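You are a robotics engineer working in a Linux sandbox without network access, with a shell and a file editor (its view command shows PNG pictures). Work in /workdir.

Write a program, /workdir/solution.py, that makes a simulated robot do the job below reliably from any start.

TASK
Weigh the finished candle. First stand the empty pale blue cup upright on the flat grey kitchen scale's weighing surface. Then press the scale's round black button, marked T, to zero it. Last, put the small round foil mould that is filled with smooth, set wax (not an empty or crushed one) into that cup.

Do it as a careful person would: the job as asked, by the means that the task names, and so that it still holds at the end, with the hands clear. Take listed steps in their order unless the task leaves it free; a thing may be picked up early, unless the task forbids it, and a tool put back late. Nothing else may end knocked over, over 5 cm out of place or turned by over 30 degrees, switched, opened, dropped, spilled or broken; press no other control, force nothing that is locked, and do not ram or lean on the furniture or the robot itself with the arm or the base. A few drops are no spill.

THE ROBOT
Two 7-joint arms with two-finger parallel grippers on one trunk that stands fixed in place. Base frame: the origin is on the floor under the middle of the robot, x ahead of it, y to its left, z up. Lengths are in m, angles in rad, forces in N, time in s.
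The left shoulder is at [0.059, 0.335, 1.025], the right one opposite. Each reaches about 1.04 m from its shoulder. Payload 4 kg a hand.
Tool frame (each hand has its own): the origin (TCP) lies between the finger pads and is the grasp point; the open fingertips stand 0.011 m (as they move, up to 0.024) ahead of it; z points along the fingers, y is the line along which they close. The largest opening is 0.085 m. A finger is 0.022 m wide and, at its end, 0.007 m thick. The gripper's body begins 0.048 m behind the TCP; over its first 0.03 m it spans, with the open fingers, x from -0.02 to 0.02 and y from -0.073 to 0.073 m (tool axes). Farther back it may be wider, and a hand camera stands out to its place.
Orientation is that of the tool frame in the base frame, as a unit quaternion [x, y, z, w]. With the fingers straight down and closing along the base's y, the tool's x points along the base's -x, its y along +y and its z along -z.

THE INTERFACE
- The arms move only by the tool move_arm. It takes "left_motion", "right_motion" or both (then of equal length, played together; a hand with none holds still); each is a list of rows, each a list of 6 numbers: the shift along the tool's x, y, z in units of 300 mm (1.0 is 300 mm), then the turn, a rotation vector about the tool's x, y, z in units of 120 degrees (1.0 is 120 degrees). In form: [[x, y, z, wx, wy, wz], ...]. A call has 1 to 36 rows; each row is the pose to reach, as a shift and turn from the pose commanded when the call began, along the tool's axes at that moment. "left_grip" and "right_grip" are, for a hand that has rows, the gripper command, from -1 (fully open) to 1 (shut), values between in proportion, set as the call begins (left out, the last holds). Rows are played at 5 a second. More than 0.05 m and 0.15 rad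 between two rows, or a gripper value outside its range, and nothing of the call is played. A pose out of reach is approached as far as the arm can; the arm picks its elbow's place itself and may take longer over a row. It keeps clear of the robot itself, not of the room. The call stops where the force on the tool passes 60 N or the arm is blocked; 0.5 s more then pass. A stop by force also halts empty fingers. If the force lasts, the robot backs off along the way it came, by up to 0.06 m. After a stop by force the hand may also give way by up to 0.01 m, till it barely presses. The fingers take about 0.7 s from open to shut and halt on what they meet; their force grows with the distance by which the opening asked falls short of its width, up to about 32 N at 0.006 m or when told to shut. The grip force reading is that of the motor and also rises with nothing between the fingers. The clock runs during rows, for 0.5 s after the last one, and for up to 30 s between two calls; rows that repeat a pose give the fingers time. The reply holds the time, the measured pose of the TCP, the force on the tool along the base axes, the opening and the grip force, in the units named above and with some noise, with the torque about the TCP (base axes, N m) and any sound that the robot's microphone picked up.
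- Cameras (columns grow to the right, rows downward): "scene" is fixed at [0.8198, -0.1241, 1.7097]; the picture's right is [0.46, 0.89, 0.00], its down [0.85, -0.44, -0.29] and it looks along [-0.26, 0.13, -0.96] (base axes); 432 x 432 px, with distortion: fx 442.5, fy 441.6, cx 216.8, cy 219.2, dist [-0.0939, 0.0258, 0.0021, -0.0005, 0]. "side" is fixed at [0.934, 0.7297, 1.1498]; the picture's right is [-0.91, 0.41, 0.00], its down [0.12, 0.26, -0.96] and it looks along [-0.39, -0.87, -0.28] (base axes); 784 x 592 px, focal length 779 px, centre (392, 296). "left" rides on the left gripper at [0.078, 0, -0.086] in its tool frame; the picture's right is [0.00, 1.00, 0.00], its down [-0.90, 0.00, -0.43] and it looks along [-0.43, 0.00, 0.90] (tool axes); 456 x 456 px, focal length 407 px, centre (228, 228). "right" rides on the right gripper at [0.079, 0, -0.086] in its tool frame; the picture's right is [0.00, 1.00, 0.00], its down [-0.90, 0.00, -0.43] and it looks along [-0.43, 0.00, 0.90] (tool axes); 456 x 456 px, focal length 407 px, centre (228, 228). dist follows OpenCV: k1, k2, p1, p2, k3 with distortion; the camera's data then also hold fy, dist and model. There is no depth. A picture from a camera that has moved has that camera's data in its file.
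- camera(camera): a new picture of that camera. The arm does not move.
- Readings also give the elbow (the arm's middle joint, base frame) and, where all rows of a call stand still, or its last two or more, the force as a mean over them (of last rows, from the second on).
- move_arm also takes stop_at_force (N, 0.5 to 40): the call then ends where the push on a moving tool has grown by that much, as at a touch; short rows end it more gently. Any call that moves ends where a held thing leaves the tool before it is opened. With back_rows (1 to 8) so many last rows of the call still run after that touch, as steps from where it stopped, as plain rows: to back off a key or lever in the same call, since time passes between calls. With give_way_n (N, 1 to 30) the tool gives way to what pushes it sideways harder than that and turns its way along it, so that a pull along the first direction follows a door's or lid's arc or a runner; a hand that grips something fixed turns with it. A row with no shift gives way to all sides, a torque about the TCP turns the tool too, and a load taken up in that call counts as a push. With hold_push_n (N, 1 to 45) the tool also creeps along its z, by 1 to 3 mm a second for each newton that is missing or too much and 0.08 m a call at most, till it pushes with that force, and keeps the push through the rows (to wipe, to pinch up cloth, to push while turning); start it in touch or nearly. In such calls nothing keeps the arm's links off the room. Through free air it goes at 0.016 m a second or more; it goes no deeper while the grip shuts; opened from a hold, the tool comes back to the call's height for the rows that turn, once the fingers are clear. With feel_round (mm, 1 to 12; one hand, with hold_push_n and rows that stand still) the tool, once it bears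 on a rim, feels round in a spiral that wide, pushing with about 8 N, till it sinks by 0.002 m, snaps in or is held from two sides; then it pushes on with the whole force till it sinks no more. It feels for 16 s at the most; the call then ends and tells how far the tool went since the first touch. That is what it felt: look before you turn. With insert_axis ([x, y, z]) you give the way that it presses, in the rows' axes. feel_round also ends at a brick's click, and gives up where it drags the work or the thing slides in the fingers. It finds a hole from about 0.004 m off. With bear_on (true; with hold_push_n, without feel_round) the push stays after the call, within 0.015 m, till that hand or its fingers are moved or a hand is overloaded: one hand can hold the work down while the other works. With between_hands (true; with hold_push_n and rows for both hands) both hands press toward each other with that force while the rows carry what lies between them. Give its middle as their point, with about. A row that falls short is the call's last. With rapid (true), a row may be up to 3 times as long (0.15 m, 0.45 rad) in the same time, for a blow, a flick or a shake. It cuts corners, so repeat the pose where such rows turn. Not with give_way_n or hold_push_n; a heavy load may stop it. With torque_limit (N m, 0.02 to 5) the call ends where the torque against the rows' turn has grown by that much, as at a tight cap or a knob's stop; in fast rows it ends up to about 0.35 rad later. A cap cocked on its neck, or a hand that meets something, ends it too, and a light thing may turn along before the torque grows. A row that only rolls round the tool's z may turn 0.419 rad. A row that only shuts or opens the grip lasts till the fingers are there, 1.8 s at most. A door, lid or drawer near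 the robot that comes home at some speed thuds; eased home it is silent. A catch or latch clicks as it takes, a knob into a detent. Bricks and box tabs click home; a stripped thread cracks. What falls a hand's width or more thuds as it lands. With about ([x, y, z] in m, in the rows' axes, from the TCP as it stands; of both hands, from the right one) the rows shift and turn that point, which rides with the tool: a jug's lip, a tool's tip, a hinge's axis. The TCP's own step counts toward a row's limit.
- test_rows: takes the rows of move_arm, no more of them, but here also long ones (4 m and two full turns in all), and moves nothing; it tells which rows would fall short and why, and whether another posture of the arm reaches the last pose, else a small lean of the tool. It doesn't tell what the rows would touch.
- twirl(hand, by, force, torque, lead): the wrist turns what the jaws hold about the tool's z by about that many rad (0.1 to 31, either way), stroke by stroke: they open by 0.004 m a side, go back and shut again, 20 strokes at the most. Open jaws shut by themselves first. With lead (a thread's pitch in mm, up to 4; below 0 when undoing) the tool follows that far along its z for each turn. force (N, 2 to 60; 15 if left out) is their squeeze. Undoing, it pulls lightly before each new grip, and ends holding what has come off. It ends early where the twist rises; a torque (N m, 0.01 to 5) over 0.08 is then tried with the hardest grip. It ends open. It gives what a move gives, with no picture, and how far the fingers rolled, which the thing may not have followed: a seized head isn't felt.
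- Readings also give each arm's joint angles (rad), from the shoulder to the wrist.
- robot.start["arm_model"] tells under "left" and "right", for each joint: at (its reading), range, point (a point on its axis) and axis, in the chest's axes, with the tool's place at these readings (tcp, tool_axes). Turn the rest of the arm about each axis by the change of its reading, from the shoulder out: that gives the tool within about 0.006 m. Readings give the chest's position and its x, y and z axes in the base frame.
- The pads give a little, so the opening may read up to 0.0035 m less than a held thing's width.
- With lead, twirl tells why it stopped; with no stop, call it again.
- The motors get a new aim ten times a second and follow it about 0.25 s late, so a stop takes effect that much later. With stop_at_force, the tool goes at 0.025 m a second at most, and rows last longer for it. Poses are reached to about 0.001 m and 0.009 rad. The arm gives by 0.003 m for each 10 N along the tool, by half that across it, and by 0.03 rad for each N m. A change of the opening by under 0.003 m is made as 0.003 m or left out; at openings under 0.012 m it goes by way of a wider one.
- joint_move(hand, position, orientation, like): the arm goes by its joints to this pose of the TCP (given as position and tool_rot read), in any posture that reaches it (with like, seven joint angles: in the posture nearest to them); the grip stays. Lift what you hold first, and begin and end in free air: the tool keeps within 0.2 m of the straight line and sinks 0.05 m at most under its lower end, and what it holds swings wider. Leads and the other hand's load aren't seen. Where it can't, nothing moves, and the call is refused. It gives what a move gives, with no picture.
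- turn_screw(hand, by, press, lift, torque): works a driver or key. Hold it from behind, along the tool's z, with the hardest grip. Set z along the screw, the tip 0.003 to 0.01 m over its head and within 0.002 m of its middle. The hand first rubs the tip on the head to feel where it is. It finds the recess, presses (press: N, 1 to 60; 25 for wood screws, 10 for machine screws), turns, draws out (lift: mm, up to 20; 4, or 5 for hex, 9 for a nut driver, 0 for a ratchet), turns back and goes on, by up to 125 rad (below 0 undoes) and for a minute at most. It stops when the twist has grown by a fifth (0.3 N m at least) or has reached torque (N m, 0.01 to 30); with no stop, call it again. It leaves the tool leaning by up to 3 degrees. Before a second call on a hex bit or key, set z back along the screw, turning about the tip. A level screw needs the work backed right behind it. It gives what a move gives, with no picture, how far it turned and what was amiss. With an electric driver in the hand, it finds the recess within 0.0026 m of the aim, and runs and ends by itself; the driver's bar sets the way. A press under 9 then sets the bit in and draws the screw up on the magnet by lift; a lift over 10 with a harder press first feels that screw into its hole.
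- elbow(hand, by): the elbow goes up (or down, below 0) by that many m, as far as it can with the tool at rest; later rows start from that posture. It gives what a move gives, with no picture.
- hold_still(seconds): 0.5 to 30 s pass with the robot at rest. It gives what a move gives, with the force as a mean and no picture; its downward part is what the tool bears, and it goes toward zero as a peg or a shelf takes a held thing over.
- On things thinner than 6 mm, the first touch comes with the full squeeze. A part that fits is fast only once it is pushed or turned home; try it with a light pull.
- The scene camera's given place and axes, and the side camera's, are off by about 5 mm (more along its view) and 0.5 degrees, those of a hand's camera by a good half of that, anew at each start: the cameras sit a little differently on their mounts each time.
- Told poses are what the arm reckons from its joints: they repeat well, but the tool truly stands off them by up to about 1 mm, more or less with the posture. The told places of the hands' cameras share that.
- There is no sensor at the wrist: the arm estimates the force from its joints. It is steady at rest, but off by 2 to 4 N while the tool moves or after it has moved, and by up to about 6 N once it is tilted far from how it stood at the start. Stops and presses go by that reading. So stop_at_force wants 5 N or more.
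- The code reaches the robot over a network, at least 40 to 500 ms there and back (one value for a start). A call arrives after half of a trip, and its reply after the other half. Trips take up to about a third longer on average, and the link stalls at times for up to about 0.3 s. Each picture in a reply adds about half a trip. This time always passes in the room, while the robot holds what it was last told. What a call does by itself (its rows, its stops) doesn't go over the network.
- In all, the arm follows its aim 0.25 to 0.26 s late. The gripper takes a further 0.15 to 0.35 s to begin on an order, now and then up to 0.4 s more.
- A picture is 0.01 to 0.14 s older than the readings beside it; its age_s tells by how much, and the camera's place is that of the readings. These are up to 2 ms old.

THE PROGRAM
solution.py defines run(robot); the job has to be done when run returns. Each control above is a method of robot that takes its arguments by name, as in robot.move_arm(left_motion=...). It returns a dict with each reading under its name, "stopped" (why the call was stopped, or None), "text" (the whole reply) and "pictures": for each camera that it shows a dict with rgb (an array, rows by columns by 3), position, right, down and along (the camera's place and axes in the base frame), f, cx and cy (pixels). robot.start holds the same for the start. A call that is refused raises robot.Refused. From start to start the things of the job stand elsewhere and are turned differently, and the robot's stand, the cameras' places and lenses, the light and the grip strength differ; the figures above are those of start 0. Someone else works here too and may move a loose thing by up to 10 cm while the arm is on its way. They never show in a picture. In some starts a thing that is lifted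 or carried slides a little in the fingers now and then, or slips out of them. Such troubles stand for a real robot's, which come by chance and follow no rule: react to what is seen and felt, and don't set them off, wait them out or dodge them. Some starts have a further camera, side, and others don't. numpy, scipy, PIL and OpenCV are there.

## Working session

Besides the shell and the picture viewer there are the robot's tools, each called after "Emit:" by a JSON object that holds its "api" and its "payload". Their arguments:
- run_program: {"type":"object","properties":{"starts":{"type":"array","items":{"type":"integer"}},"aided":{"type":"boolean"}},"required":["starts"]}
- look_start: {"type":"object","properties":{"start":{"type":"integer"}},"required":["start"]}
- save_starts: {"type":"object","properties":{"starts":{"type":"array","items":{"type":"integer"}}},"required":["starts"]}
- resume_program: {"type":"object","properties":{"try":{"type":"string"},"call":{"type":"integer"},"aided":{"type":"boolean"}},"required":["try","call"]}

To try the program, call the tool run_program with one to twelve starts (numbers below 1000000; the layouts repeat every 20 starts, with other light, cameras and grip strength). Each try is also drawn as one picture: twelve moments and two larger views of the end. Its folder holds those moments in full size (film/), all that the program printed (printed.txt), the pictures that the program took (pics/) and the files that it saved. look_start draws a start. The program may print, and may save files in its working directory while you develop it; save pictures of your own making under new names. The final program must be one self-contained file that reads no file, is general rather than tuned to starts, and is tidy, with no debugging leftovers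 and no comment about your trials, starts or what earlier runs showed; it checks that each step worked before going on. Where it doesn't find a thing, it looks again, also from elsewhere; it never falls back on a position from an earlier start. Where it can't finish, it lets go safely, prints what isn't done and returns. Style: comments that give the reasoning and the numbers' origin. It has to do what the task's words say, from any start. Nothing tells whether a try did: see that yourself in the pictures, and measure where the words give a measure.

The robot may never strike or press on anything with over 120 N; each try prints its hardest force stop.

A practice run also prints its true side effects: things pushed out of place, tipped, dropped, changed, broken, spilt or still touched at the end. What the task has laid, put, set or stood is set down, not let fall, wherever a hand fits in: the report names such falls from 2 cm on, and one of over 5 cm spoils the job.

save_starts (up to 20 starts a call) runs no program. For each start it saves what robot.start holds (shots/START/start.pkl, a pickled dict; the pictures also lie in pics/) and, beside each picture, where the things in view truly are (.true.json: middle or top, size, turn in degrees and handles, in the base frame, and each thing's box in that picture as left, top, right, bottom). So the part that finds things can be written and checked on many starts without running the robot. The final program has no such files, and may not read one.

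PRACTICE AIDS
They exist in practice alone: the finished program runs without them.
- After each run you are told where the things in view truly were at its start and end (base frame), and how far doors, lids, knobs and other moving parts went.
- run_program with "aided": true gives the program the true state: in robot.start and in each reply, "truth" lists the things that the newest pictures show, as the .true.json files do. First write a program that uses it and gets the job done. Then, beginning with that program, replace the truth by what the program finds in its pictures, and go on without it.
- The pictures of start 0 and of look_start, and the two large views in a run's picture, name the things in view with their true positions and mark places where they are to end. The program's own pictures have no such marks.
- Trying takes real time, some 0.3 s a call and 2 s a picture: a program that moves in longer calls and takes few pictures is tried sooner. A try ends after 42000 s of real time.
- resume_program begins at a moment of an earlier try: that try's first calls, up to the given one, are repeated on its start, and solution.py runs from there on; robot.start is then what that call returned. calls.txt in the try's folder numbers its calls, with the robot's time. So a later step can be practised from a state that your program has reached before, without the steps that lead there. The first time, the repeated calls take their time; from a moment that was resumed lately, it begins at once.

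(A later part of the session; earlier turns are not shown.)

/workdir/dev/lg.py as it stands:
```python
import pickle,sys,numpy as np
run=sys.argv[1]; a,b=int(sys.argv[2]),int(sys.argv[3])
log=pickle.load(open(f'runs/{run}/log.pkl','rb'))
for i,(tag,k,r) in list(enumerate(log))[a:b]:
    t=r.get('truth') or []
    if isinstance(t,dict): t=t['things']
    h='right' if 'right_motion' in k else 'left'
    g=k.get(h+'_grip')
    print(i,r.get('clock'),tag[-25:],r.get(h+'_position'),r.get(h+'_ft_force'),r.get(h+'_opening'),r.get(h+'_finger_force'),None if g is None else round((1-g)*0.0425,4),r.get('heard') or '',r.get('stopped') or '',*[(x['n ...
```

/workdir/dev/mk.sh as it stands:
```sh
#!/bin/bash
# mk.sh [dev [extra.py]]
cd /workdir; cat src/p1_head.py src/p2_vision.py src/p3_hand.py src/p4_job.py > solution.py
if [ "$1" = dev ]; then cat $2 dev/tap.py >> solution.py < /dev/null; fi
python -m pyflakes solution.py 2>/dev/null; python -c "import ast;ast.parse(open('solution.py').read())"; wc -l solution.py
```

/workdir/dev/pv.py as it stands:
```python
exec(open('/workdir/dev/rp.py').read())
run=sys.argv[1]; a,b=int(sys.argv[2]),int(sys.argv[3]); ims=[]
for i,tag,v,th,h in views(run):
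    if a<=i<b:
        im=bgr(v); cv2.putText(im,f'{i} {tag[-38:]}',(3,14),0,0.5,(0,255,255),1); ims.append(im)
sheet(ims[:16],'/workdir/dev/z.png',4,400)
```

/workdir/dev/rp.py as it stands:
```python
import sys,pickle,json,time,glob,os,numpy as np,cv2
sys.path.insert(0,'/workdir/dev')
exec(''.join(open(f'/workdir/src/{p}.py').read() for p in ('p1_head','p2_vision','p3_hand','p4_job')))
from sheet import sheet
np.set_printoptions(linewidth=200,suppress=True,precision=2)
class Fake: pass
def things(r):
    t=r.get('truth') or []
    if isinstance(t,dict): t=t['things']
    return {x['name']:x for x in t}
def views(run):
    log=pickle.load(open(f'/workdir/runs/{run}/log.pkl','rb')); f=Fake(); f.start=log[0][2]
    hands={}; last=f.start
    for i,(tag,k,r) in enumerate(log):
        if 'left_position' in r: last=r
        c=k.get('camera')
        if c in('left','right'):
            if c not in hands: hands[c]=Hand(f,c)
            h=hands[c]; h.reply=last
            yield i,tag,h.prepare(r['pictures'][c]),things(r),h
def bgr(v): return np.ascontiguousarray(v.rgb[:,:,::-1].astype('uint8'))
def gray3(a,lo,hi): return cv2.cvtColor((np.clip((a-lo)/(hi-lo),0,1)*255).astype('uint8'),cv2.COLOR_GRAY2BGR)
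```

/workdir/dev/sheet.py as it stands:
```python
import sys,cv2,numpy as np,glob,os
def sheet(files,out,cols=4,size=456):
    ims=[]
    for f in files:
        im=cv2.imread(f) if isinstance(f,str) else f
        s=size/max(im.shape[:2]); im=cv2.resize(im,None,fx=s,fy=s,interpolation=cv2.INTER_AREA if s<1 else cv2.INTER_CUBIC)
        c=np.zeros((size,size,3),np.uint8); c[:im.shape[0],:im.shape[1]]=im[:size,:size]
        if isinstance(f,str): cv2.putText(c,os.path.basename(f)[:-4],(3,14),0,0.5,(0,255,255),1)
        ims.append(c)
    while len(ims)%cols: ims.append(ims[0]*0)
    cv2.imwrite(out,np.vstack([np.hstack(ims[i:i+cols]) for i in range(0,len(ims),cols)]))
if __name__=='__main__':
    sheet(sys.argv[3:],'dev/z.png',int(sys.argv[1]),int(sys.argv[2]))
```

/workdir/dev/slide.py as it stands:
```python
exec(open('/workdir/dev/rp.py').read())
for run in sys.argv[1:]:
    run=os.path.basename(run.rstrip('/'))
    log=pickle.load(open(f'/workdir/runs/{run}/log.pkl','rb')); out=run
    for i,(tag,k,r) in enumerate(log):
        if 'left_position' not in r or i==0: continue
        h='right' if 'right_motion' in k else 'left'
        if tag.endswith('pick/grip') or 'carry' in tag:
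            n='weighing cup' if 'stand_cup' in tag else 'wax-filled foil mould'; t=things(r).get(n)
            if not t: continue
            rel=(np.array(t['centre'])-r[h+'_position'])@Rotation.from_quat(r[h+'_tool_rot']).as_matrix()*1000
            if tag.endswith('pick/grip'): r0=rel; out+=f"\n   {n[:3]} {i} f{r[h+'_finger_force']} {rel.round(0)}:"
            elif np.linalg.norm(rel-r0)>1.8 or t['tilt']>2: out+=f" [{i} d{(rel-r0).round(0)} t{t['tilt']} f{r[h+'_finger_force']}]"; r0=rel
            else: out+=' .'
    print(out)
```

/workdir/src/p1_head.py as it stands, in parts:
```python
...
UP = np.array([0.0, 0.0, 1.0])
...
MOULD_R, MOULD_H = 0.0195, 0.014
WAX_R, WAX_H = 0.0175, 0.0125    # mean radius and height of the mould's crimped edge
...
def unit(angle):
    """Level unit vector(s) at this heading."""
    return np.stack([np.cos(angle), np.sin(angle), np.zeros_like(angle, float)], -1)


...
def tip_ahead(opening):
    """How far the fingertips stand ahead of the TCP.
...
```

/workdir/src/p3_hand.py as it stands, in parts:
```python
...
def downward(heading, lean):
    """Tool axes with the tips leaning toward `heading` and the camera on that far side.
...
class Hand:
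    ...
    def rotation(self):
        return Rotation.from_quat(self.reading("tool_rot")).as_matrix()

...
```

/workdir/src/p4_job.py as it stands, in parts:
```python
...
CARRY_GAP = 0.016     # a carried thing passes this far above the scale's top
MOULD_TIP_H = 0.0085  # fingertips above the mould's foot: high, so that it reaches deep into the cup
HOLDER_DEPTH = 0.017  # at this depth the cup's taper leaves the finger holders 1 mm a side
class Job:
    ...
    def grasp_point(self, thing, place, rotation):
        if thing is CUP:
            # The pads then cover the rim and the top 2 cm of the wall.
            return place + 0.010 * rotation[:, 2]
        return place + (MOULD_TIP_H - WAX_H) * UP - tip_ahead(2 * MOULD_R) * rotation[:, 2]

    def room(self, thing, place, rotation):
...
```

```bash
cd /workdir && python dev/lg.py 009_start4 40 82 | cut -c1-250; python dev/slide.py runs/009_start* runs/008_start*
```

```text
40 None find/look_from_above/look None None None None None   ('wei', [0.768, -0.1, 0.812], 0) -0.0 ('wax', [0.717, 0.182, 0.771], 0)
41 72.2 put_mould/pick/go [0.6847, 0.1891, 0.8465] [0.4, 1.9, 0.4] 0.0852 0.0 None   ('wei', [0.768, -0.1, 0.812], 0) -0.0 ('wax', [0.717, 0.182, 0.771], 0)
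42 None put_mould/pick/look None None None None None   ('wei', [0.768, -0.1, 0.812], 0) -0.0 ('wax', [0.717, 0.182, 0.771], 0)
43 73.6 put_mould/pick/go [0.683, 0.1897, 0.846] [1.0, 0.7, 0.1] 0.0852 0.0 None   ('wei', [0.768, -0.1, 0.812], 0) -0.0 ('wax', [0.717, 0.182, 0.771], 0)
44 None put_mould/pick/look None None None None None   ('wei', [0.768, -0.1, 0.812], 0) -0.0 ('wax', [0.717, 0.182, 0.771], 0)
45 77.5 put_mould/pick/go [0.7072, 0.1837, 0.792] [0.1, -0.1, 0.1] 0.052 0.2 0.052   ('wei', [0.768, -0.1, 0.812], 0) -0.0 ('wax', [0.717, 0.182, 0.771], 0)
46 None put_mould/pick/look None None None None None   ('wei', [0.768, -0.1, 0.812], 0) -0.0 ('wax', [0.717, 0.182, 0.771], 0)
47 79.7 put_mould/pick/grip [0.7073, 0.1837, 0.7923] [-0.2, -0.3, 0.7] 0.0388 17.0 0.036   ('wei', [0.768, -0.1, 0.812], 0) -0.0 ('wax', [0.717, 0.182, 0.771], 0)
48 81.6 put_mould/carry/go [0.6918, 0.1875, 0.826] [-0.1, 2.0, -1.4] 0.0364 0.1 None  stopped in row 8 (left hand): the held thing left the tool; the commanded pose is now the measured one ('wei', [0.768, -0.1, 0.812], 0) -0.0 ('wax', [0.7, 0.186, 0.
49 82.8 let_go/grip [0.6919, 0.1876, 0.826] [-0.1, 2.1, -1.0] 0.0364 0.0 0.036   ('wei', [0.768, -0.1, 0.812], 0) -0.0 ('wax', [0.7, 0.186, 0.771], 0)
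50 85.0 let_go [0.6612, 0.1942, 0.8934] [-0.4, 1.6, 0.1] 0.0364 0.1 None   ('wei', [0.768, -0.1, 0.812], 0) -0.0 ('wax', [0.7, 0.186, 0.771], 0)
51 88.5 _scale/look_from_above/go [0.7017, -0.0829, 1.0389] [1.8, 1.3, -1.8] 0.0852 0.0 0.085   ('wei', [0.768, -0.1, 0.812], 0) -0.0 ('wax', [0.7, 0.186, 0.771], 0)
52 None cale/look_from_above/look None None None None None   ('wei', [0.768, -0.1, 0.812], 0) -0.0 ('wax', [0.7, 0.186, 0.771], 0)
53 92.0 k/find/look_from_above/go [0.6615, 0.1944, 0.9847] [-1.1, 0.7, -0.8] 0.0852 0.0 0.085   ('wei', [0.768, -0.1, 0.812], 0) -0.0 ('wax', [0.7, 0.186, 0.771], 0)
54 None find/look_from_above/look None None None None None   ('wei', [0.768, -0.1, 0.812], 0) -0.0 ('wax', [0.7, 0.186, 0.771], 0)
55 94.4 put_mould/pick/go [0.6662, 0.193, 0.8457] [1.0, 1.1, -1.2] 0.0852 0.1 None   ('wei', [0.768, -0.1, 0.812], 0) -0.0 ('wax', [0.7, 0.186, 0.771], 0)
56 None put_mould/pick/look None None None None None   ('wei', [0.768, -0.1, 0.812], 0) -0.0 ('wax', [0.7, 0.186, 0.771], 0)
57 95.8 put_mould/pick/go [0.6664, 0.1943, 0.846] [1.0, 0.3, -1.0] 0.0852 0.0 None   ('wei', [0.768, -0.1, 0.812], 0) -0.0 ('wax', [0.7, 0.186, 0.771], 0)
58 None put_mould/pick/look None None None None None   ('wei', [0.768, -0.1, 0.812], 0) -0.0 ('wax', [0.7, 0.186, 0.771], 0)
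59 99.7 put_mould/pick/go [0.6909, 0.187, 0.7923] [0.7, 0.8, -0.7] 0.0524 0.0 0.052   ('wei', [0.768, -0.1, 0.812], 0) -0.0 ('wax', [0.7, 0.186, 0.771], 0)
60 None put_mould/pick/look None None None None None   ('wei', [0.768, -0.1, 0.812], 0) -0.0 ('wax', [0.7, 0.186, 0.771], 0)
61 101.7 put_mould/pick/grip [0.691, 0.187, 0.7926] [0.9, 0.9, -0.5] 0.0388 17.2 0.036   ('wei', [0.768, -0.1, 0.812], 0) -0.0 ('wax', [0.7, 0.186, 0.771], 0)
62 103.9 put_mould/carry/go [0.6755, 0.1909, 0.8265] [-0.5, -0.6, -1.6] 0.0388 16.9 None   ('wei', [0.768, -0.1, 0.812], 0) -0.0 ('wax', [0.685, 0.19, 0.805], 0)
63 105.8 put_mould/carry/go [0.7093, 0.0843, 0.8266] [0.0, 0.2, 1.0] 0.036 0.1 None  stopped in row 7 (left hand): the held thing left the tool; the commanded pose is now the measured one ('wei', [0.768, -0.1, 0.812], 0) -0.0 ('wax', [0.703, 0.139, 0
64 107.0 let_go/grip [0.709, 0.0842, 0.8269] [0.9, 0.2, 0.4] 0.036 0.1 0.036   ('wei', [0.768, -0.1, 0.812], 0) -0.0 ('wax', [0.703, 0.139, 0.771], 0)
65 109.2 let_go [0.681, 0.0976, 0.8936] [-1.4, 1.0, 0.9] 0.0364 0.0 None   ('wei', [0.768, -0.1, 0.812], 0) -0.0 ('wax', [0.703, 0.139, 0.771], 0)
66 112.1 _scale/look_from_above/go [0.703, -0.0844, 1.0387] [-0.9, 0.3, -0.4] 0.0852 0.0 0.085   ('wei', [0.768, -0.1, 0.812], 0) -0.0 ('wax', [0.703, 0.139, 0.771], 0)
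67 None cale/look_from_above/look None None None None None   ('wei', [0.768, -0.1, 0.812], 0) -0.0 ('wax', [0.703, 0.139, 0.771], 0)
68 115.0 k/find/look_from_above/go [0.6786, 0.0964, 0.9851] [-0.4, 0.3, -0.1] 0.0852 0.2 0.085   ('wei', [0.768, -0.1, 0.812], 0) -0.0 ('wax', [0.703, 0.139, 0.771], 0)
69 None find/look_from_above/look None None None None None   ('wei', [0.768, -0.1, 0.812], 0) -0.0 ('wax', [0.703, 0.139, 0.771], 0)
70 117.4 put_mould/pick/go [0.6693, 0.1488, 0.8451] [0.3, 1.3, 0.5] 0.0852 0.0 None   ('wei', [0.768, -0.1, 0.812], 0) -0.0 ('wax', [0.703, 0.139, 0.771], 0)
71 None put_mould/pick/look None None None None None   ('wei', [0.768, -0.1, 0.812], 0) -0.0 ('wax', [0.703, 0.139, 0.771], 0)
72 118.8 put_mould/pick/go [0.6704, 0.1487, 0.8467] [0.7, 1.7, 0.5] 0.0852 0.1 None   ('wei', [0.768, -0.1, 0.812], 0) -0.0 ('wax', [0.703, 0.139, 0.771], 0)
73 None put_mould/pick/look None None None None None   ('wei', [0.768, -0.1, 0.812], 0) -0.0 ('wax', [0.703, 0.139, 0.771], 0)
74 122.7 put_mould/pick/go [0.6937, 0.1418, 0.7923] [-0.4, 1.8, -0.9] 0.052 0.0 0.052   ('wei', [0.768, -0.1, 0.812], 0) -0.0 ('wax', [0.703, 0.139, 0.771], 0)
75 None put_mould/pick/look None None None None None   ('wei', [0.768, -0.1, 0.812], 0) -0.0 ('wax', [0.703, 0.139, 0.771], 0)
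76 124.7 put_mould/pick/grip [0.6939, 0.1415, 0.7925] [0.7, 1.7, 1.8] 0.0388 17.3 0.036   ('wei', [0.768, -0.1, 0.812], 0) -0.0 ('wax', [0.704, 0.139, 0.771], 0)
77 127.0 put_mould/carry/go [0.6785, 0.1463, 0.8261] [-1.8, 0.0, -1.6] 0.0388 17.0 None   ('wei', [0.768, -0.1, 0.812], 0) -0.0 ('wax', [0.688, 0.144, 0.805], 0)
78 128.6 put_mould/carry/go [0.7101, 0.0589, 0.8261] [-0.3, 2.2, -1.0] 0.036 0.0 None  stopped in row 6 (left hand): the held thing left the tool; the commanded pose is now the measured one ('wei', [0.768, -0.1, 0.812], 0) -0.0 ('wax', [0.676, 0.118,
79 129.8 let_go/grip [0.71, 0.0588, 0.826] [-0.3, 2.6, -1.2] 0.036 0.1 0.036   ('wei', [0.768, -0.1, 0.812], 0) -0.0 ('wax', [0.676, 0.118, 0.783], 86)
80 132.1 let_go [0.6826, 0.0735, 0.8943] [-0.1, 1.1, -0.3] 0.036 0.1 None   ('wei', [0.768, -0.1, 0.812], 0) -0.0 ('wax', [0.676, 0.118, 0.783], 86)
81 134.9 _scale/look_from_above/go [0.7027, -0.0841, 1.0382] [0.4, 0.7, -0.6] 0.0852 0.0 0.085   ('wei', [0.768, -0.1, 0.812], 0) -0.0 ('wax', [0.676, 0.118, 0.783], 86)
009_start0
   wei 16 f7.8 [-14.   1.  18.]: . .
   wax 48 f17.4 [-2.  1. 23.]: . [50 d[-30. -23.  23.] t0 f0.1]
   wax 63 f17.4 [-3.  1. 23.]: . . . . . .
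009_start10
   wei 24 f5.4 [-14.  -1.  17.]: . .
   wax 56 f3.7 [ 0. -0. 22.]: . . . . . . .
009_start4
   wei 15 f11.1 [-12.  -1.  18.]: . .
   wax 47 f17.0 [-0. -0. 23.]: [48 d[-16.   0.  30.] t0 f0.1]
   wax 61 f17.2 [-1. -1. 23.]: . [63 d[-49. -46.  15.] t0 f0.1]
   wax 76 f17.3 [ 0. -0. 24.]: . [78 d[-71. -36.  -9.] t86 f0.0]
009_start5
   wei 15 f10.0 [-14.   0.  17.]: . .
   wax 45 f17.4 [-2.  0. 23.]: . . . . . .
009_start6
   wei 15 f12.9 [-14.  -0.  19.]: . .
   wax 46 f17.5 [-3. -0. 24.]: [47 d[-13.  -0.  30.] t0 f0.1]
   wax 60 f16.9 [-2.  0. 23.]: . [62 d[-21. -10.  28.] t0 f0.1]
   wax 75 f17.4 [-2.  0. 23.]: . . . . . . .
009_start7
   wei 15 f7.5 [-14.  -0.  17.]: . .
   wax 46 f18.5 [-1.  1. 23.]: . . . . . .
009_start8
   wei 15 f6.7 [-12.  -1.  16.]: . .
   wax 46 f17.9 [-0.  0. 21.]: . . . . . .
009_start9
   wei 17 f10.6 [-14.  -1.  18.]: . .
   wax 56 f17.4 [-1.  0. 24.]: . . . . . .
008_start1
   wei 19 f7.4 [-13.  -0.  17.]: . .
   wax 64 f18.4 [-1. -1. 23.]: . . . . . . .
008_start2
   wei 18 f7.3 [-14.   0.  17.]: . .
   wax 51 f17.7 [-1.  1. 24.]: . . . . . . .
008_start3
   wei 25 f6.8 [-14.   1.  19.]: . .
   wax 57 f17.8 [-1.  1. 24.]: . . . . . . .
```

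```bash
cd /workdir && python - <<'E'
import re
p='src/p4_job.py'; s=open(p).read()
s=s.replace("MOULD_TIP_H = 0.0085 ","MOULD_TIP_H = 0.0065 ")
s=s.replace("""        return place + (MOULD_TIP_H - WAX_H) * UP - tip_ahead(2 * MOULD_R) * rotation[:, 2]
""","""        ahead = np.cross(rotation[:, 1], -UP)
        return place + (MOULD_TIP_H - WAX_H) * UP - tip_ahead(2 * MOULD_R) * rotation[:, 2] + 0.005 * ahead
""")
open(p,'w').write(s)
E
python - <<'E'
exec(open('/workdir/dev/rp.py').read())
r=downward(0.3,0.44); print(np.cross(r[:,1],-UP), unit(np.float64(0.3)))
E
dev/mk.sh dev
```

```text
[ 0.96  0.3  -0.  ] [0.96 0.3  0.  ]
937 solution.py
```

Emit:
{"api": "run_program", "payload": {"starts": [0,4,6], "aided": true}}

```text
start 0: the program ran to its end; ended at 495 s after 284 calls; force stops 0; side effects: none; picture: runs/010_start0/film.png
truly, at the start (base frame, m): weighing cup middle [0.806, 0.054, 0.794], turned -39.0 degrees; kitchen scale pan top [0.768, -0.1, 0.782], turned -90.0 degrees; kitchen scale tare button middle [0.664, -0.155, 0.783], slid to -0.0 (shut 0.0, open 0.002); wax-filled foil mould middle [0.728, 0.193, 0.771], turned -158.0 degrees; foil mould middle [0.664, 0.345, 0.767], turned 58.0 degrees; foil mould middle [0.741, 0.355, 0.767], turned -81.0 degrees; foil mould middle [0.739, 0.397, 0.767], turned -119.0 degrees; foil mould middle [0.777, 0.414, 0.767], turned 138.0 degrees
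truly, at the end (base frame, m): weighing cup middle [0.768, -0.1, 0.812], turned -49.0 degrees; kitchen scale pan top [0.768, -0.1, 0.782], turned -90.0 degrees; kitchen scale tare button middle [0.664, -0.155, 0.783], slid to -0.0 (shut 0.0, open 0.002); wax-filled foil mould middle [0.701, 0.005, 0.783], turned 125.0 degrees; steel spoon middle [0.579, 0.577, 0.769], turned -89.0 degrees
truly, parts that move: kitchen scale tare button slides from 0 (shut) to 2 (open) mm: -0 at the start, -0 to 2 on the way, -0 at the end; upper organiser drawer slides from 0 (shut) to 85 (open) mm: 0 at the start, 0 to 0 on the way, 0 at the end; lower organiser drawer slides from 0 (shut) to 85 (open) mm: 0 at the start, 0 to 0 on the way, 0 at the end
 50 t86.5 put_mould/carry/go l n7 p[0.7413, 0.0384, 0.8861] F[-0.6, -0.6, -0.9] w0.0364 0.1  stopped in row 7 (left hand): the held thing left the tool; the commanded pos
Looking again, as the move was stopped: stopped in row 7 (left hand): the held thing left the tool; the commanded pose is now the measured one.
 66 t110.7 put_mould/carry/go l n11 p[0.7384, -0.0349, 0.886] F[-0.6, 1.3, -0.8] w0.0364 0.0  stopped in row 6 (left hand): the held thing left the tool; the commanded po
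Looking again, as the move was stopped: stopped in row 6 (left hand): the held thing left the tool; the commanded pose is now the measured one.
Looking again, as the wax-filled mould has been moved.
Looking again, as the wax-filled mould isn't to be seen.
Looking again, as the wax-filled mould isn't to be seen.
Looking again, as the wax-filled mould isn't to be seen.
Looking again, as the wax-filled mould isn't to be seen.
Looking again, as the wax-filled mould isn't to be seen.
Looking again, as the wax-filled mould has been moved.
Looking again, as the wax-filled mould isn't to be seen.
Looking again, as the wax-filled mould isn't to be seen.
Looking again, as the wax-filled mould has been moved.
Not done: putting the mould into the cup.

start 4: the program ran to its end; ended at 118 s after 66 calls; force stops 0; side effects: none; picture: runs/010_start4/film.png
truly, at the start (base frame, m): weighing cup middle [0.627, 0.127, 0.794], turned 1.0 degrees; kitchen scale pan top [0.768, -0.1, 0.782], turned -90.0 degrees; kitchen scale tare button middle [0.664, -0.155, 0.783], slid to -0.0 (shut 0.0, open 0.002); wax-filled foil mould middle [0.717, 0.182, 0.771], turned 155.0 degrees; sponge middle [0.65, -0.33, 0.78]; kitchen scale middle [0.75, -0.1, 0.773], turned -90.0 degrees; plastic wax scraper middle [0.735, -0.411, 0.771], turned 80.0 degrees; foil mould middle [0.664, 0.345, 0.767], turned 58.0 degrees
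truly, at the end (base frame, m): weighing cup middle [0.769, -0.101, 0.812], turned -12.0 degrees; kitchen scale pan top [0.768, -0.1, 0.782], turned -90.0 degrees; kitchen scale tare button middle [0.664, -0.155, 0.783], slid to -0.0 (shut 0.0, open 0.002); wax-filled foil mould middle [0.771, -0.102, 0.793], turned 141.0 degrees
truly, parts that move: kitchen scale tare button slides from 0 (shut) to 2 (open) mm: -0 at the start, -0 to 2 on the way, -0 at the end; upper organiser drawer slides from 0 (shut) to 85 (open) mm: 0 at the start, 0 to 0 on the way, 0 at the end; lower organiser drawer slides from 0 (shut) to 85 (open) mm: 0 at the start, 0 to 0 on the way, 0 at the end
Done.

start 6: the program ran to its end; ended at 111 s after 67 calls; force stops 0; side effects: none; picture: runs/010_start6/film.png
truly, at the start (base frame, m): weighing cup middle [0.63, 0.187, 0.794], turned 110.0 degrees; kitchen scale pan top [0.718, -0.05, 0.782], turned -90.0 degrees; kitchen scale tare button middle [0.614, -0.105, 0.783], slid to -0.0 (shut 0.0, open 0.002); wax-filled foil mould middle [0.783, 0.141, 0.771], turned -97.0 degrees; sponge middle [0.6, -0.28, 0.78]; kitchen scale middle [0.7, -0.05, 0.773], turned -90.0 degrees; plastic wax scraper middle [0.685, -0.361, 0.771], turned 80.0 degrees; wax pellet tub middle [0.81, -0.34, 0.802], turned -90.0 degrees
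truly, at the end (base frame, m): weighing cup middle [0.721, -0.049, 0.812], turned 99.0 degrees; kitchen scale pan top [0.718, -0.05, 0.782], turned -90.0 degrees; kitchen scale tare button middle [0.614, -0.105, 0.783], slid to -0.0 (shut 0.0, open 0.002); wax-filled foil mould middle [0.724, -0.051, 0.793], turned -110.0 degrees; steel spoon middle [0.529, 0.627, 0.769], turned -89.0 degrees; foil mould middle [0.614, 0.395, 0.767], turned 58.0 degrees; cooling tray middle [0.62, -0.52, 0.772], turned -94.0 degrees; sponge middle [0.6, -0.28, 0.78]
truly, parts that move: kitchen scale tare button slides from 0 (shut) to 2 (open) mm: -0 at the start, -0 to 2 on the way, -0 at the end; upper organiser drawer slides from 0 (shut) to 85 (open) mm: 0 at the start, 0 to 0 on the way, 0 at the end; lower organiser drawer slides from 0 (shut) to 85 (open) mm: 0 at the start, 0 to 0 on the way, 0 at the end
Done.
```

```bash
cd /workdir; python dev/slide.py runs/010_start*; python dev/lg.py 010_start0 44 70 | cut -c1-330
```

```text
010_start0
   wei 15 f7.4 [-14.   1.  19.]: . .
   wax 47 f18.7 [-6.  2. 19.]: . . [50 d[-25.  -2.  93.] t0 f0.1]
   wax 63 f18.3 [-5.  2. 20.]: . . [66 d[-87. -13.  50.] t86 f0.0]
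010_start4
   wei 15 f11.2 [-12.  -1.  18.]: . .
   wax 46 f17.6 [-4. -1. 19.]: . . . . . . .
010_start6
   wei 15 f13.0 [-14.   0.  19.]: . .
   wax 47 f17.1 [-5.  0. 20.]: . . . . . . .
44 76.3 put_mould/pick/go [0.724, 0.1933, 0.7905] [-0.4, -0.4, 1.4] 0.0524 0.1 0.052   ('wei', [0.768, -0.1, 0.812], 0) -0.0 ('wax', [0.728, 0.193, 0.771], 0)
45 77.5 put_mould/pick/go [0.7248, 0.1946, 0.7908] [-0.8, -0.2, 1.4] 0.0524 0.0 None   ('wei', [0.768, -0.1, 0.812], 0) -0.0 ('wax', [0.728, 0.193, 0.771], 0)
46 None put_mould/pick/look None None None None None   ('wei', [0.768, -0.1, 0.812], 0) -0.0 ('wax', [0.728, 0.193, 0.771], 0)
47 79.6 put_mould/pick/grip [0.7253, 0.1953, 0.7909] [-0.5, 0.2, 0.5] 0.0389 18.7 0.036   ('wei', [0.768, -0.1, 0.812], 0) -0.0 ('wax', [0.728, 0.193, 0.771], 0)
48 81.8 put_mould/carry/go [0.7092, 0.1982, 0.8251] [-0.7, 0.4, 0.1] 0.0389 18.4 None   ('wei', [0.768, -0.1, 0.812], 0) -0.0 ('wax', [0.713, 0.196, 0.805], 0)
49 84.8 put_mould/carry/go [0.7412, 0.0382, 0.8251] [-0.3, 0.7, 0.1] 0.0389 18.8 None   ('wei', [0.768, -0.1, 0.812], 0) -0.0 ('wax', [0.744, 0.035, 0.805], 0)
50 86.5 put_mould/carry/go [0.7413, 0.0384, 0.8861] [-0.6, -0.6, -0.9] 0.0364 0.1 None  stopped in row 7 (left hand): the held thing left the tool; the commanded pose is now the measured one ('wei', [0.768, -0.1, 0.812], 0) -0.0 ('wax', [0.758, 0.028, 0.771], 0)
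51 87.7 let_go/grip [0.7413, 0.0384, 0.8861] [-0.6, -0.6, -1.0] 0.0364 0.1 0.036   ('wei', [0.768, -0.1, 0.812], 0) -0.0 ('wax', [0.758, 0.028, 0.771], 0)
52 88.9 let_go [0.7381, 0.0404, 0.8942] [-0.7, -0.6, 0.5] 0.0364 0.1 None   ('wei', [0.768, -0.1, 0.812], 0) -0.0 ('wax', [0.758, 0.028, 0.771], 0)
53 91.6 _scale/look_from_above/go [0.7036, -0.0821, 1.0404] [-0.1, 0.0, -0.3] 0.0851 0.1 0.085   ('wei', [0.768, -0.1, 0.812], 0) -0.0 ('wax', [0.758, 0.028, 0.771], 0)
54 None cale/look_from_above/look None None None None None   ('wei', [0.768, -0.1, 0.812], 0) -0.0 ('wax', [0.758, 0.028, 0.771], 0)
55 94.0 k/find/look_from_above/go [0.7123, 0.0509, 0.9868] [-0.3, -0.4, 0.8] 0.0851 0.0 0.085   ('wei', [0.768, -0.1, 0.812], 0) -0.0 ('wax', [0.758, 0.028, 0.771], 0)
56 None find/look_from_above/look None None None None None   ('wei', [0.768, -0.1, 0.812], 0) -0.0 ('wax', [0.758, 0.028, 0.771], 0)
57 96.6 put_mould/pick/go [0.7369, 0.0482, 0.845] [0.3, -0.3, 0.8] 0.0851 0.0 None   ('wei', [0.768, -0.1, 0.812], 0) -0.0 ('wax', [0.758, 0.028, 0.771], 0)
58 None put_mould/pick/look None None None None None   ('wei', [0.768, -0.1, 0.812], 0) -0.0 ('wax', [0.758, 0.028, 0.771], 0)
59 98.0 put_mould/pick/go [0.7369, 0.0481, 0.8452] [0.3, -0.3, 0.8] 0.0851 0.2 None   ('wei', [0.768, -0.1, 0.812], 0) -0.0 ('wax', [0.758, 0.028, 0.771], 0)
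60 None put_mould/pick/look None None None None None   ('wei', [0.768, -0.1, 0.812], 0) -0.0 ('wax', [0.758, 0.028, 0.771], 0)
61 102.0 put_mould/pick/go [0.7548, 0.0314, 0.7908] [-0.4, 1.4, 0.9] 0.0524 0.0 0.052   ('wei', [0.768, -0.1, 0.812], 0) -0.0 ('wax', [0.758, 0.028, 0.771], 0)
62 None put_mould/pick/look None None None None None   ('wei', [0.768, -0.1, 0.812], 0) -0.0 ('wax', [0.758, 0.028, 0.771], 0)
63 104.2 put_mould/pick/grip [0.7551, 0.031, 0.7914] [-0.8, 1.1, -0.1] 0.0389 18.3 0.036   ('wei', [0.768, -0.1, 0.812], 0) -0.0 ('wax', [0.757, 0.027, 0.771], 0)
64 106.5 put_mould/carry/go [0.7429, 0.0422, 0.8257] [0.5, 0.9, -1.0] 0.0389 19.0 None   ('wei', [0.768, -0.1, 0.812], 0) -0.0 ('wax', [0.745, 0.038, 0.805], 0)
65 108.7 put_mould/carry/go [0.7215, 0.0602, 0.8856] [0.2, 0.6, 0.0] 0.0389 18.0 None   ('wei', [0.768, -0.1, 0.812], 0) -0.0 ('wax', [0.724, 0.057, 0.865], 0)
66 110.7 put_mould/carry/go [0.7384, -0.0349, 0.886] [-0.6, 1.3, -0.8] 0.0364 0.0 None  stopped in row 6 (left hand): the held thing left the tool; the commanded pose is now the measured one ('wei', [0.768, -0.1, 0.812], 0) -0.0 ('wax', [0.701, 0.005, 0.783], 86)
67 112.0 let_go/grip [0.7385, -0.0345, 0.8859] [-1.7, 0.6, -0.2] 0.0364 0.1 0.036   ('wei', [0.768, -0.1, 0.812], 0) -0.0 ('wax', [0.701, 0.005, 0.783], 86)
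68 113.2 let_go [0.735, -0.0325, 0.8949] [-0.6, 0.3, 2.0] 0.0364 0.0 None   ('wei', [0.768, -0.1, 0.812], 0) -0.0 ('wax', [0.701, 0.005, 0.783], 86)
69 115.5 _scale/look_from_above/go [0.7034, -0.0823, 1.04] [-0.2, -0.6, -0.5] 0.0851 0.0 0.085   ('wei', [0.768, -0.1, 0.812], 0) -0.0 ('wax', [0.701, 0.005, 0.783], 86)
```

```bash
cd /workdir && sed -n 44,54p runs/010_start0/calls.txt | cut -c1-200; python dev/pv.py 010_start0 40 125
```

```text
44 76.3 s move_arm
45 77.5 s move_arm
46 77.6 s camera
47 79.6 s move_arm
48 81.8 s move_arm
49 84.8 s move_arm
50 86.5 s move_arm
51 87.7 s move_arm
52 88.9 s move_arm
53 91.6 s move_arm
54 91.7 s camera
```

View /workdir/dev/z.png

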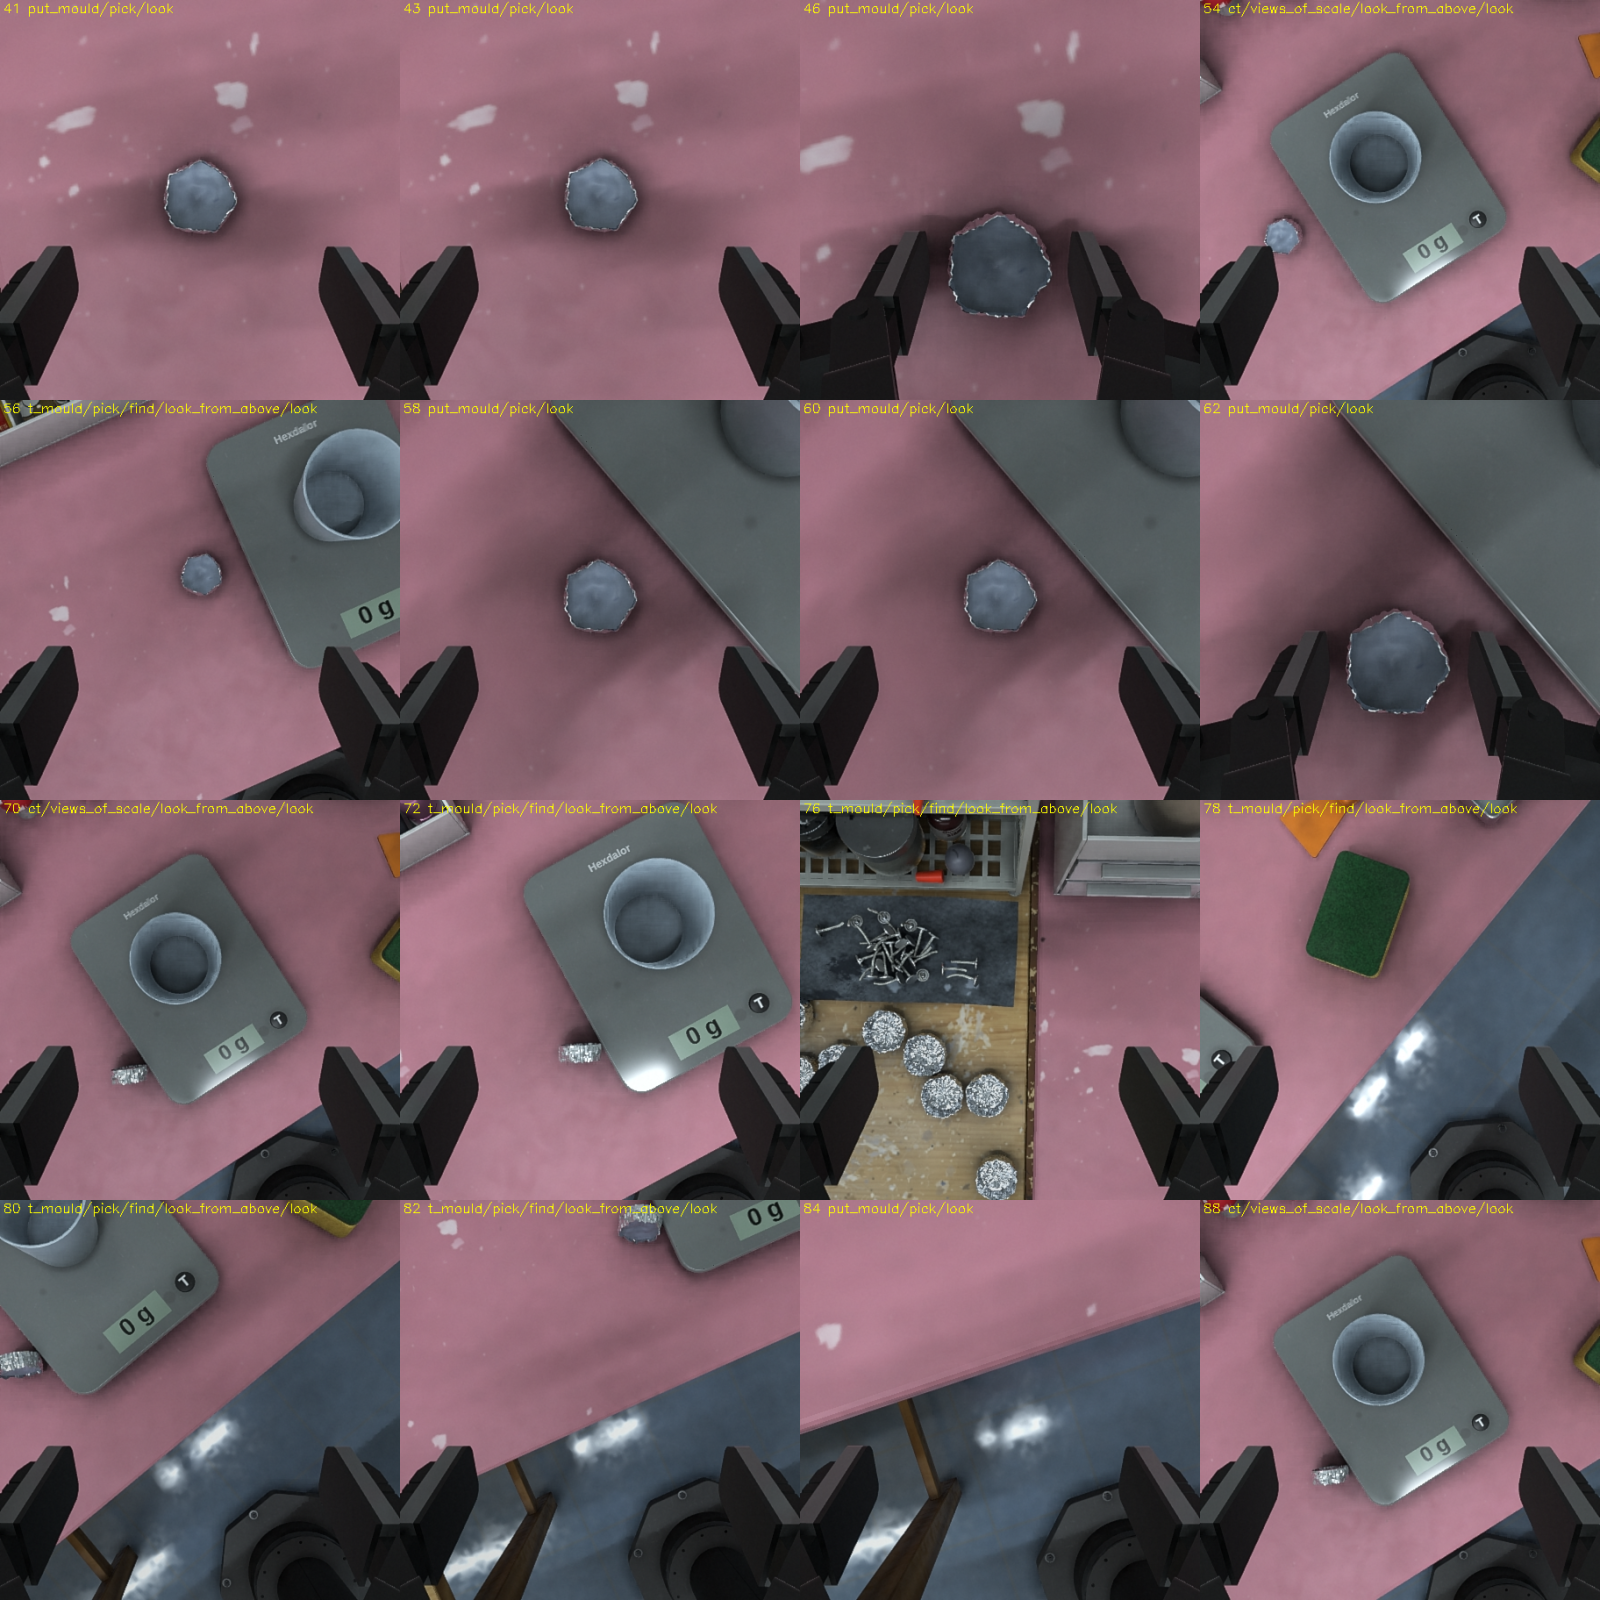

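```bash
cd /workdir && cat > solution.py <<'E'
import numpy as np, pickle
from scipy.spatial.transform import Rotation as R
def run(robot):
    print([k for k in robot.start if k not in ('text',)][:40])
    def rep(r, tag):
        t = r.get('truth') or []
        if isinstance(t, dict): t = t['things']
        m = [x for x in t if x['name'].startswith('wax-filled')]
        rel = ((np.array(m[0]['centre']) - r['left_position']) @ R.from_quat(r['left_tool_rot']).as_matrix() * 1000).round(1) if m else None
        print(tag, r['clock'], r['left_position'], r['left_opening'], r['left_finger_force'], rel, m and m[0]['tilt'], r['stopped'])
        return r['stopped']
    pics = []
    r = robot.start
    for i in range(26):
        rot = R.from_quat(r['left_tool_rot']).as_matrix()
        d = np.array([0, 0, 0.008]) if i < 4 else np.array([0.0, 0.015 * (1 if (i // 3) % 2 else -1), 0])
        r = robot.move_arm(left_motion=[[*(d @ rot / 0.3), 0, 0, 0]])
        s = rep(r, i)
        pics.append((r, robot.camera(camera='left')))
        if s or r['left_finger_force'] < 2: break
    pickle.dump(pics, open('p.pkl', 'wb'))
E
```

```text
(no output)
```

Emit:
{"api": "resume_program", "payload": {"try": "010_start0", "call": 47, "aided": true}}

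```text
start 0: the program ran to its end; ended at 98 s after 32 calls; force stops 0; side effects: none; picture: runs/011_start0/film.png
truly, at the start (base frame, m): weighing cup middle [0.806, 0.054, 0.794], turned -39.0 degrees; kitchen scale pan top [0.768, -0.1, 0.782], turned -90.0 degrees; kitchen scale tare button middle [0.664, -0.155, 0.783], slid to -0.0 (shut 0.0, open 0.002); wax-filled foil mould middle [0.728, 0.193, 0.771], turned -158.0 degrees; foil mould middle [0.664, 0.345, 0.767], turned 58.0 degrees; foil mould middle [0.741, 0.355, 0.767], turned -81.0 degrees; foil mould middle [0.739, 0.397, 0.767], turned -119.0 degrees; foil mould middle [0.777, 0.414, 0.767], turned 138.0 degrees
truly, at the end (base frame, m): weighing cup middle [0.768, -0.1, 0.812], turned -49.0 degrees; kitchen scale pan top [0.768, -0.1, 0.782], turned -90.0 degrees; kitchen scale tare button middle [0.664, -0.155, 0.783], slid to -0.0 (shut 0.0, open 0.002); wax-filled foil mould middle [0.726, 0.194, 0.771], turned -168.0 degrees; foil mould middle [0.741, 0.355, 0.767], turned -81.0 degrees; foil mould middle [0.664, 0.345, 0.767], turned 58.0 degrees; foil mould middle [0.739, 0.397, 0.767], turned -119.0 degrees; tabbed wick middle [0.85, 0.38, 0.765], turned 155.0 degrees; tabbed wick middle [0.864, 0.378, 0.767], turned -8.0 degrees; foil mould middle [0.777, 0.414, 0.767], turned 138.0 degrees; matchbox middle [0.96, 0.144, 0.777], turned -90.0 degrees; upper organiser drawer middle [0.977, 0.232, 0.822], slid to 0.0 (shut 0.0, open 0.085); lower organiser drawer middle [0.977, 0.232, 0.779], slid to 0.0 (shut 0.0, open 0.085); paper clip box middle [0.962, 0.094, 0.778], turned -90.0 degrees; flower snow globe middle [0.968, 0.228, 0.914], turned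 -90.0 degrees; tabbed wick middle [0.851, 0.418, 0.774], turned -3.0 degrees
truly, parts that move: kitchen scale tare button slides from 0 (shut) to 2 (open) mm: -0 at the start, -0 to 2 on the way, -0 at the end; upper organiser drawer slides from 0 (shut) to 85 (open) mm: 0 at the start, 0 to 0 on the way, 0 at the end; lower organiser drawer slides from 0 (shut) to 85 (open) mm: 0 at the start, 0 to 0 on the way, 0 at the end
['stopped', 'clock', 'left_position', 'left_tool_rot', 'left_ft_force', 'left_mean force', 'left_wrist_torque', 'left_opening', 'left_finger_force', 'left_joint angles', 'left_elbow', 'right_position', 'right_tool_rot', 'right_ft_force', 'right_mean force', 'right_wrist_torque', 'right_opening', 'right_finger_force', 'right_joint angles', 'right_elbow', "left joints allow a turn about the tool's z of", 'chest position', 'chest axes', 'truth', 'pictures', 'arm_model']
0 80.4 [0.7252, 0.1955, 0.7997] 0.0389 18.7 [-5.7  0.9 19.1] 0 None
1 81.4 [0.725, 0.1951, 0.8067] 0.0389 18.5 [-5.3  1.4 19.3] 0 None
2 82.5 [0.7248, 0.1949, 0.8148] 0.0389 18.7 [-5.2  1.2 19.4] 0 None
3 83.5 [0.7249, 0.195, 0.8229] 0.0389 17.9 [-5.4  1.3 19.5] 0 None
4 84.7 [0.7256, 0.2102, 0.824] 0.0389 18.2 [-5.1  1.4 19.7] 0 None
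5 85.9 [0.7248, 0.2252, 0.8226] 0.0389 19.1 [-5.1  1.5 19.3] 0 None
6 87.1 [0.7255, 0.2112, 0.8227] 0.0389 18.1 [-4.9  1.4 19.5] 0 None
7 88.1 [0.7253, 0.195, 0.8233] 0.0389 18.3 [-5.   1.2 20.1] 0 None
8 89.2 [0.7255, 0.1805, 0.8232] 0.0389 18.3 [-5.2  0.8 19.9] 0 None
9 90.3 [0.7256, 0.1945, 0.8234] 0.0389 18.4 [-4.9  0.6 19.1] 0 None
10 91.3 [0.7253, 0.2096, 0.8237] 0.0389 18.4 [-5.7  0.9 19.1] 0 None
11 92.3 [0.725, 0.2244, 0.8237] 0.0389 18.2 [-5.3  1.6 19.3] 0 None
12 93.5 [0.7259, 0.2104, 0.8238] 0.0389 18.0 [-5.2  1.6 19.4] 0 None
13 94.5 [0.7255, 0.1951, 0.8232] 0.0389 18.3 [-5.1  1.2 19.9] 0 None
14 95.8 [0.7258, 0.1799, 0.8232] 0.0389 18.7 [-5.4  1.1 19.8] 0 None
15 97.2 [0.7252, 0.1946, 0.8234] 0.0347 0.0 [-21.5   0.2  47.8] 0 stopped in row 1 (left hand): the held thing left the tool; the commanded pose is now the measured one
```

```bash
cd /workdir && dev/mk.sh dev
```

```text
937 solution.py
```

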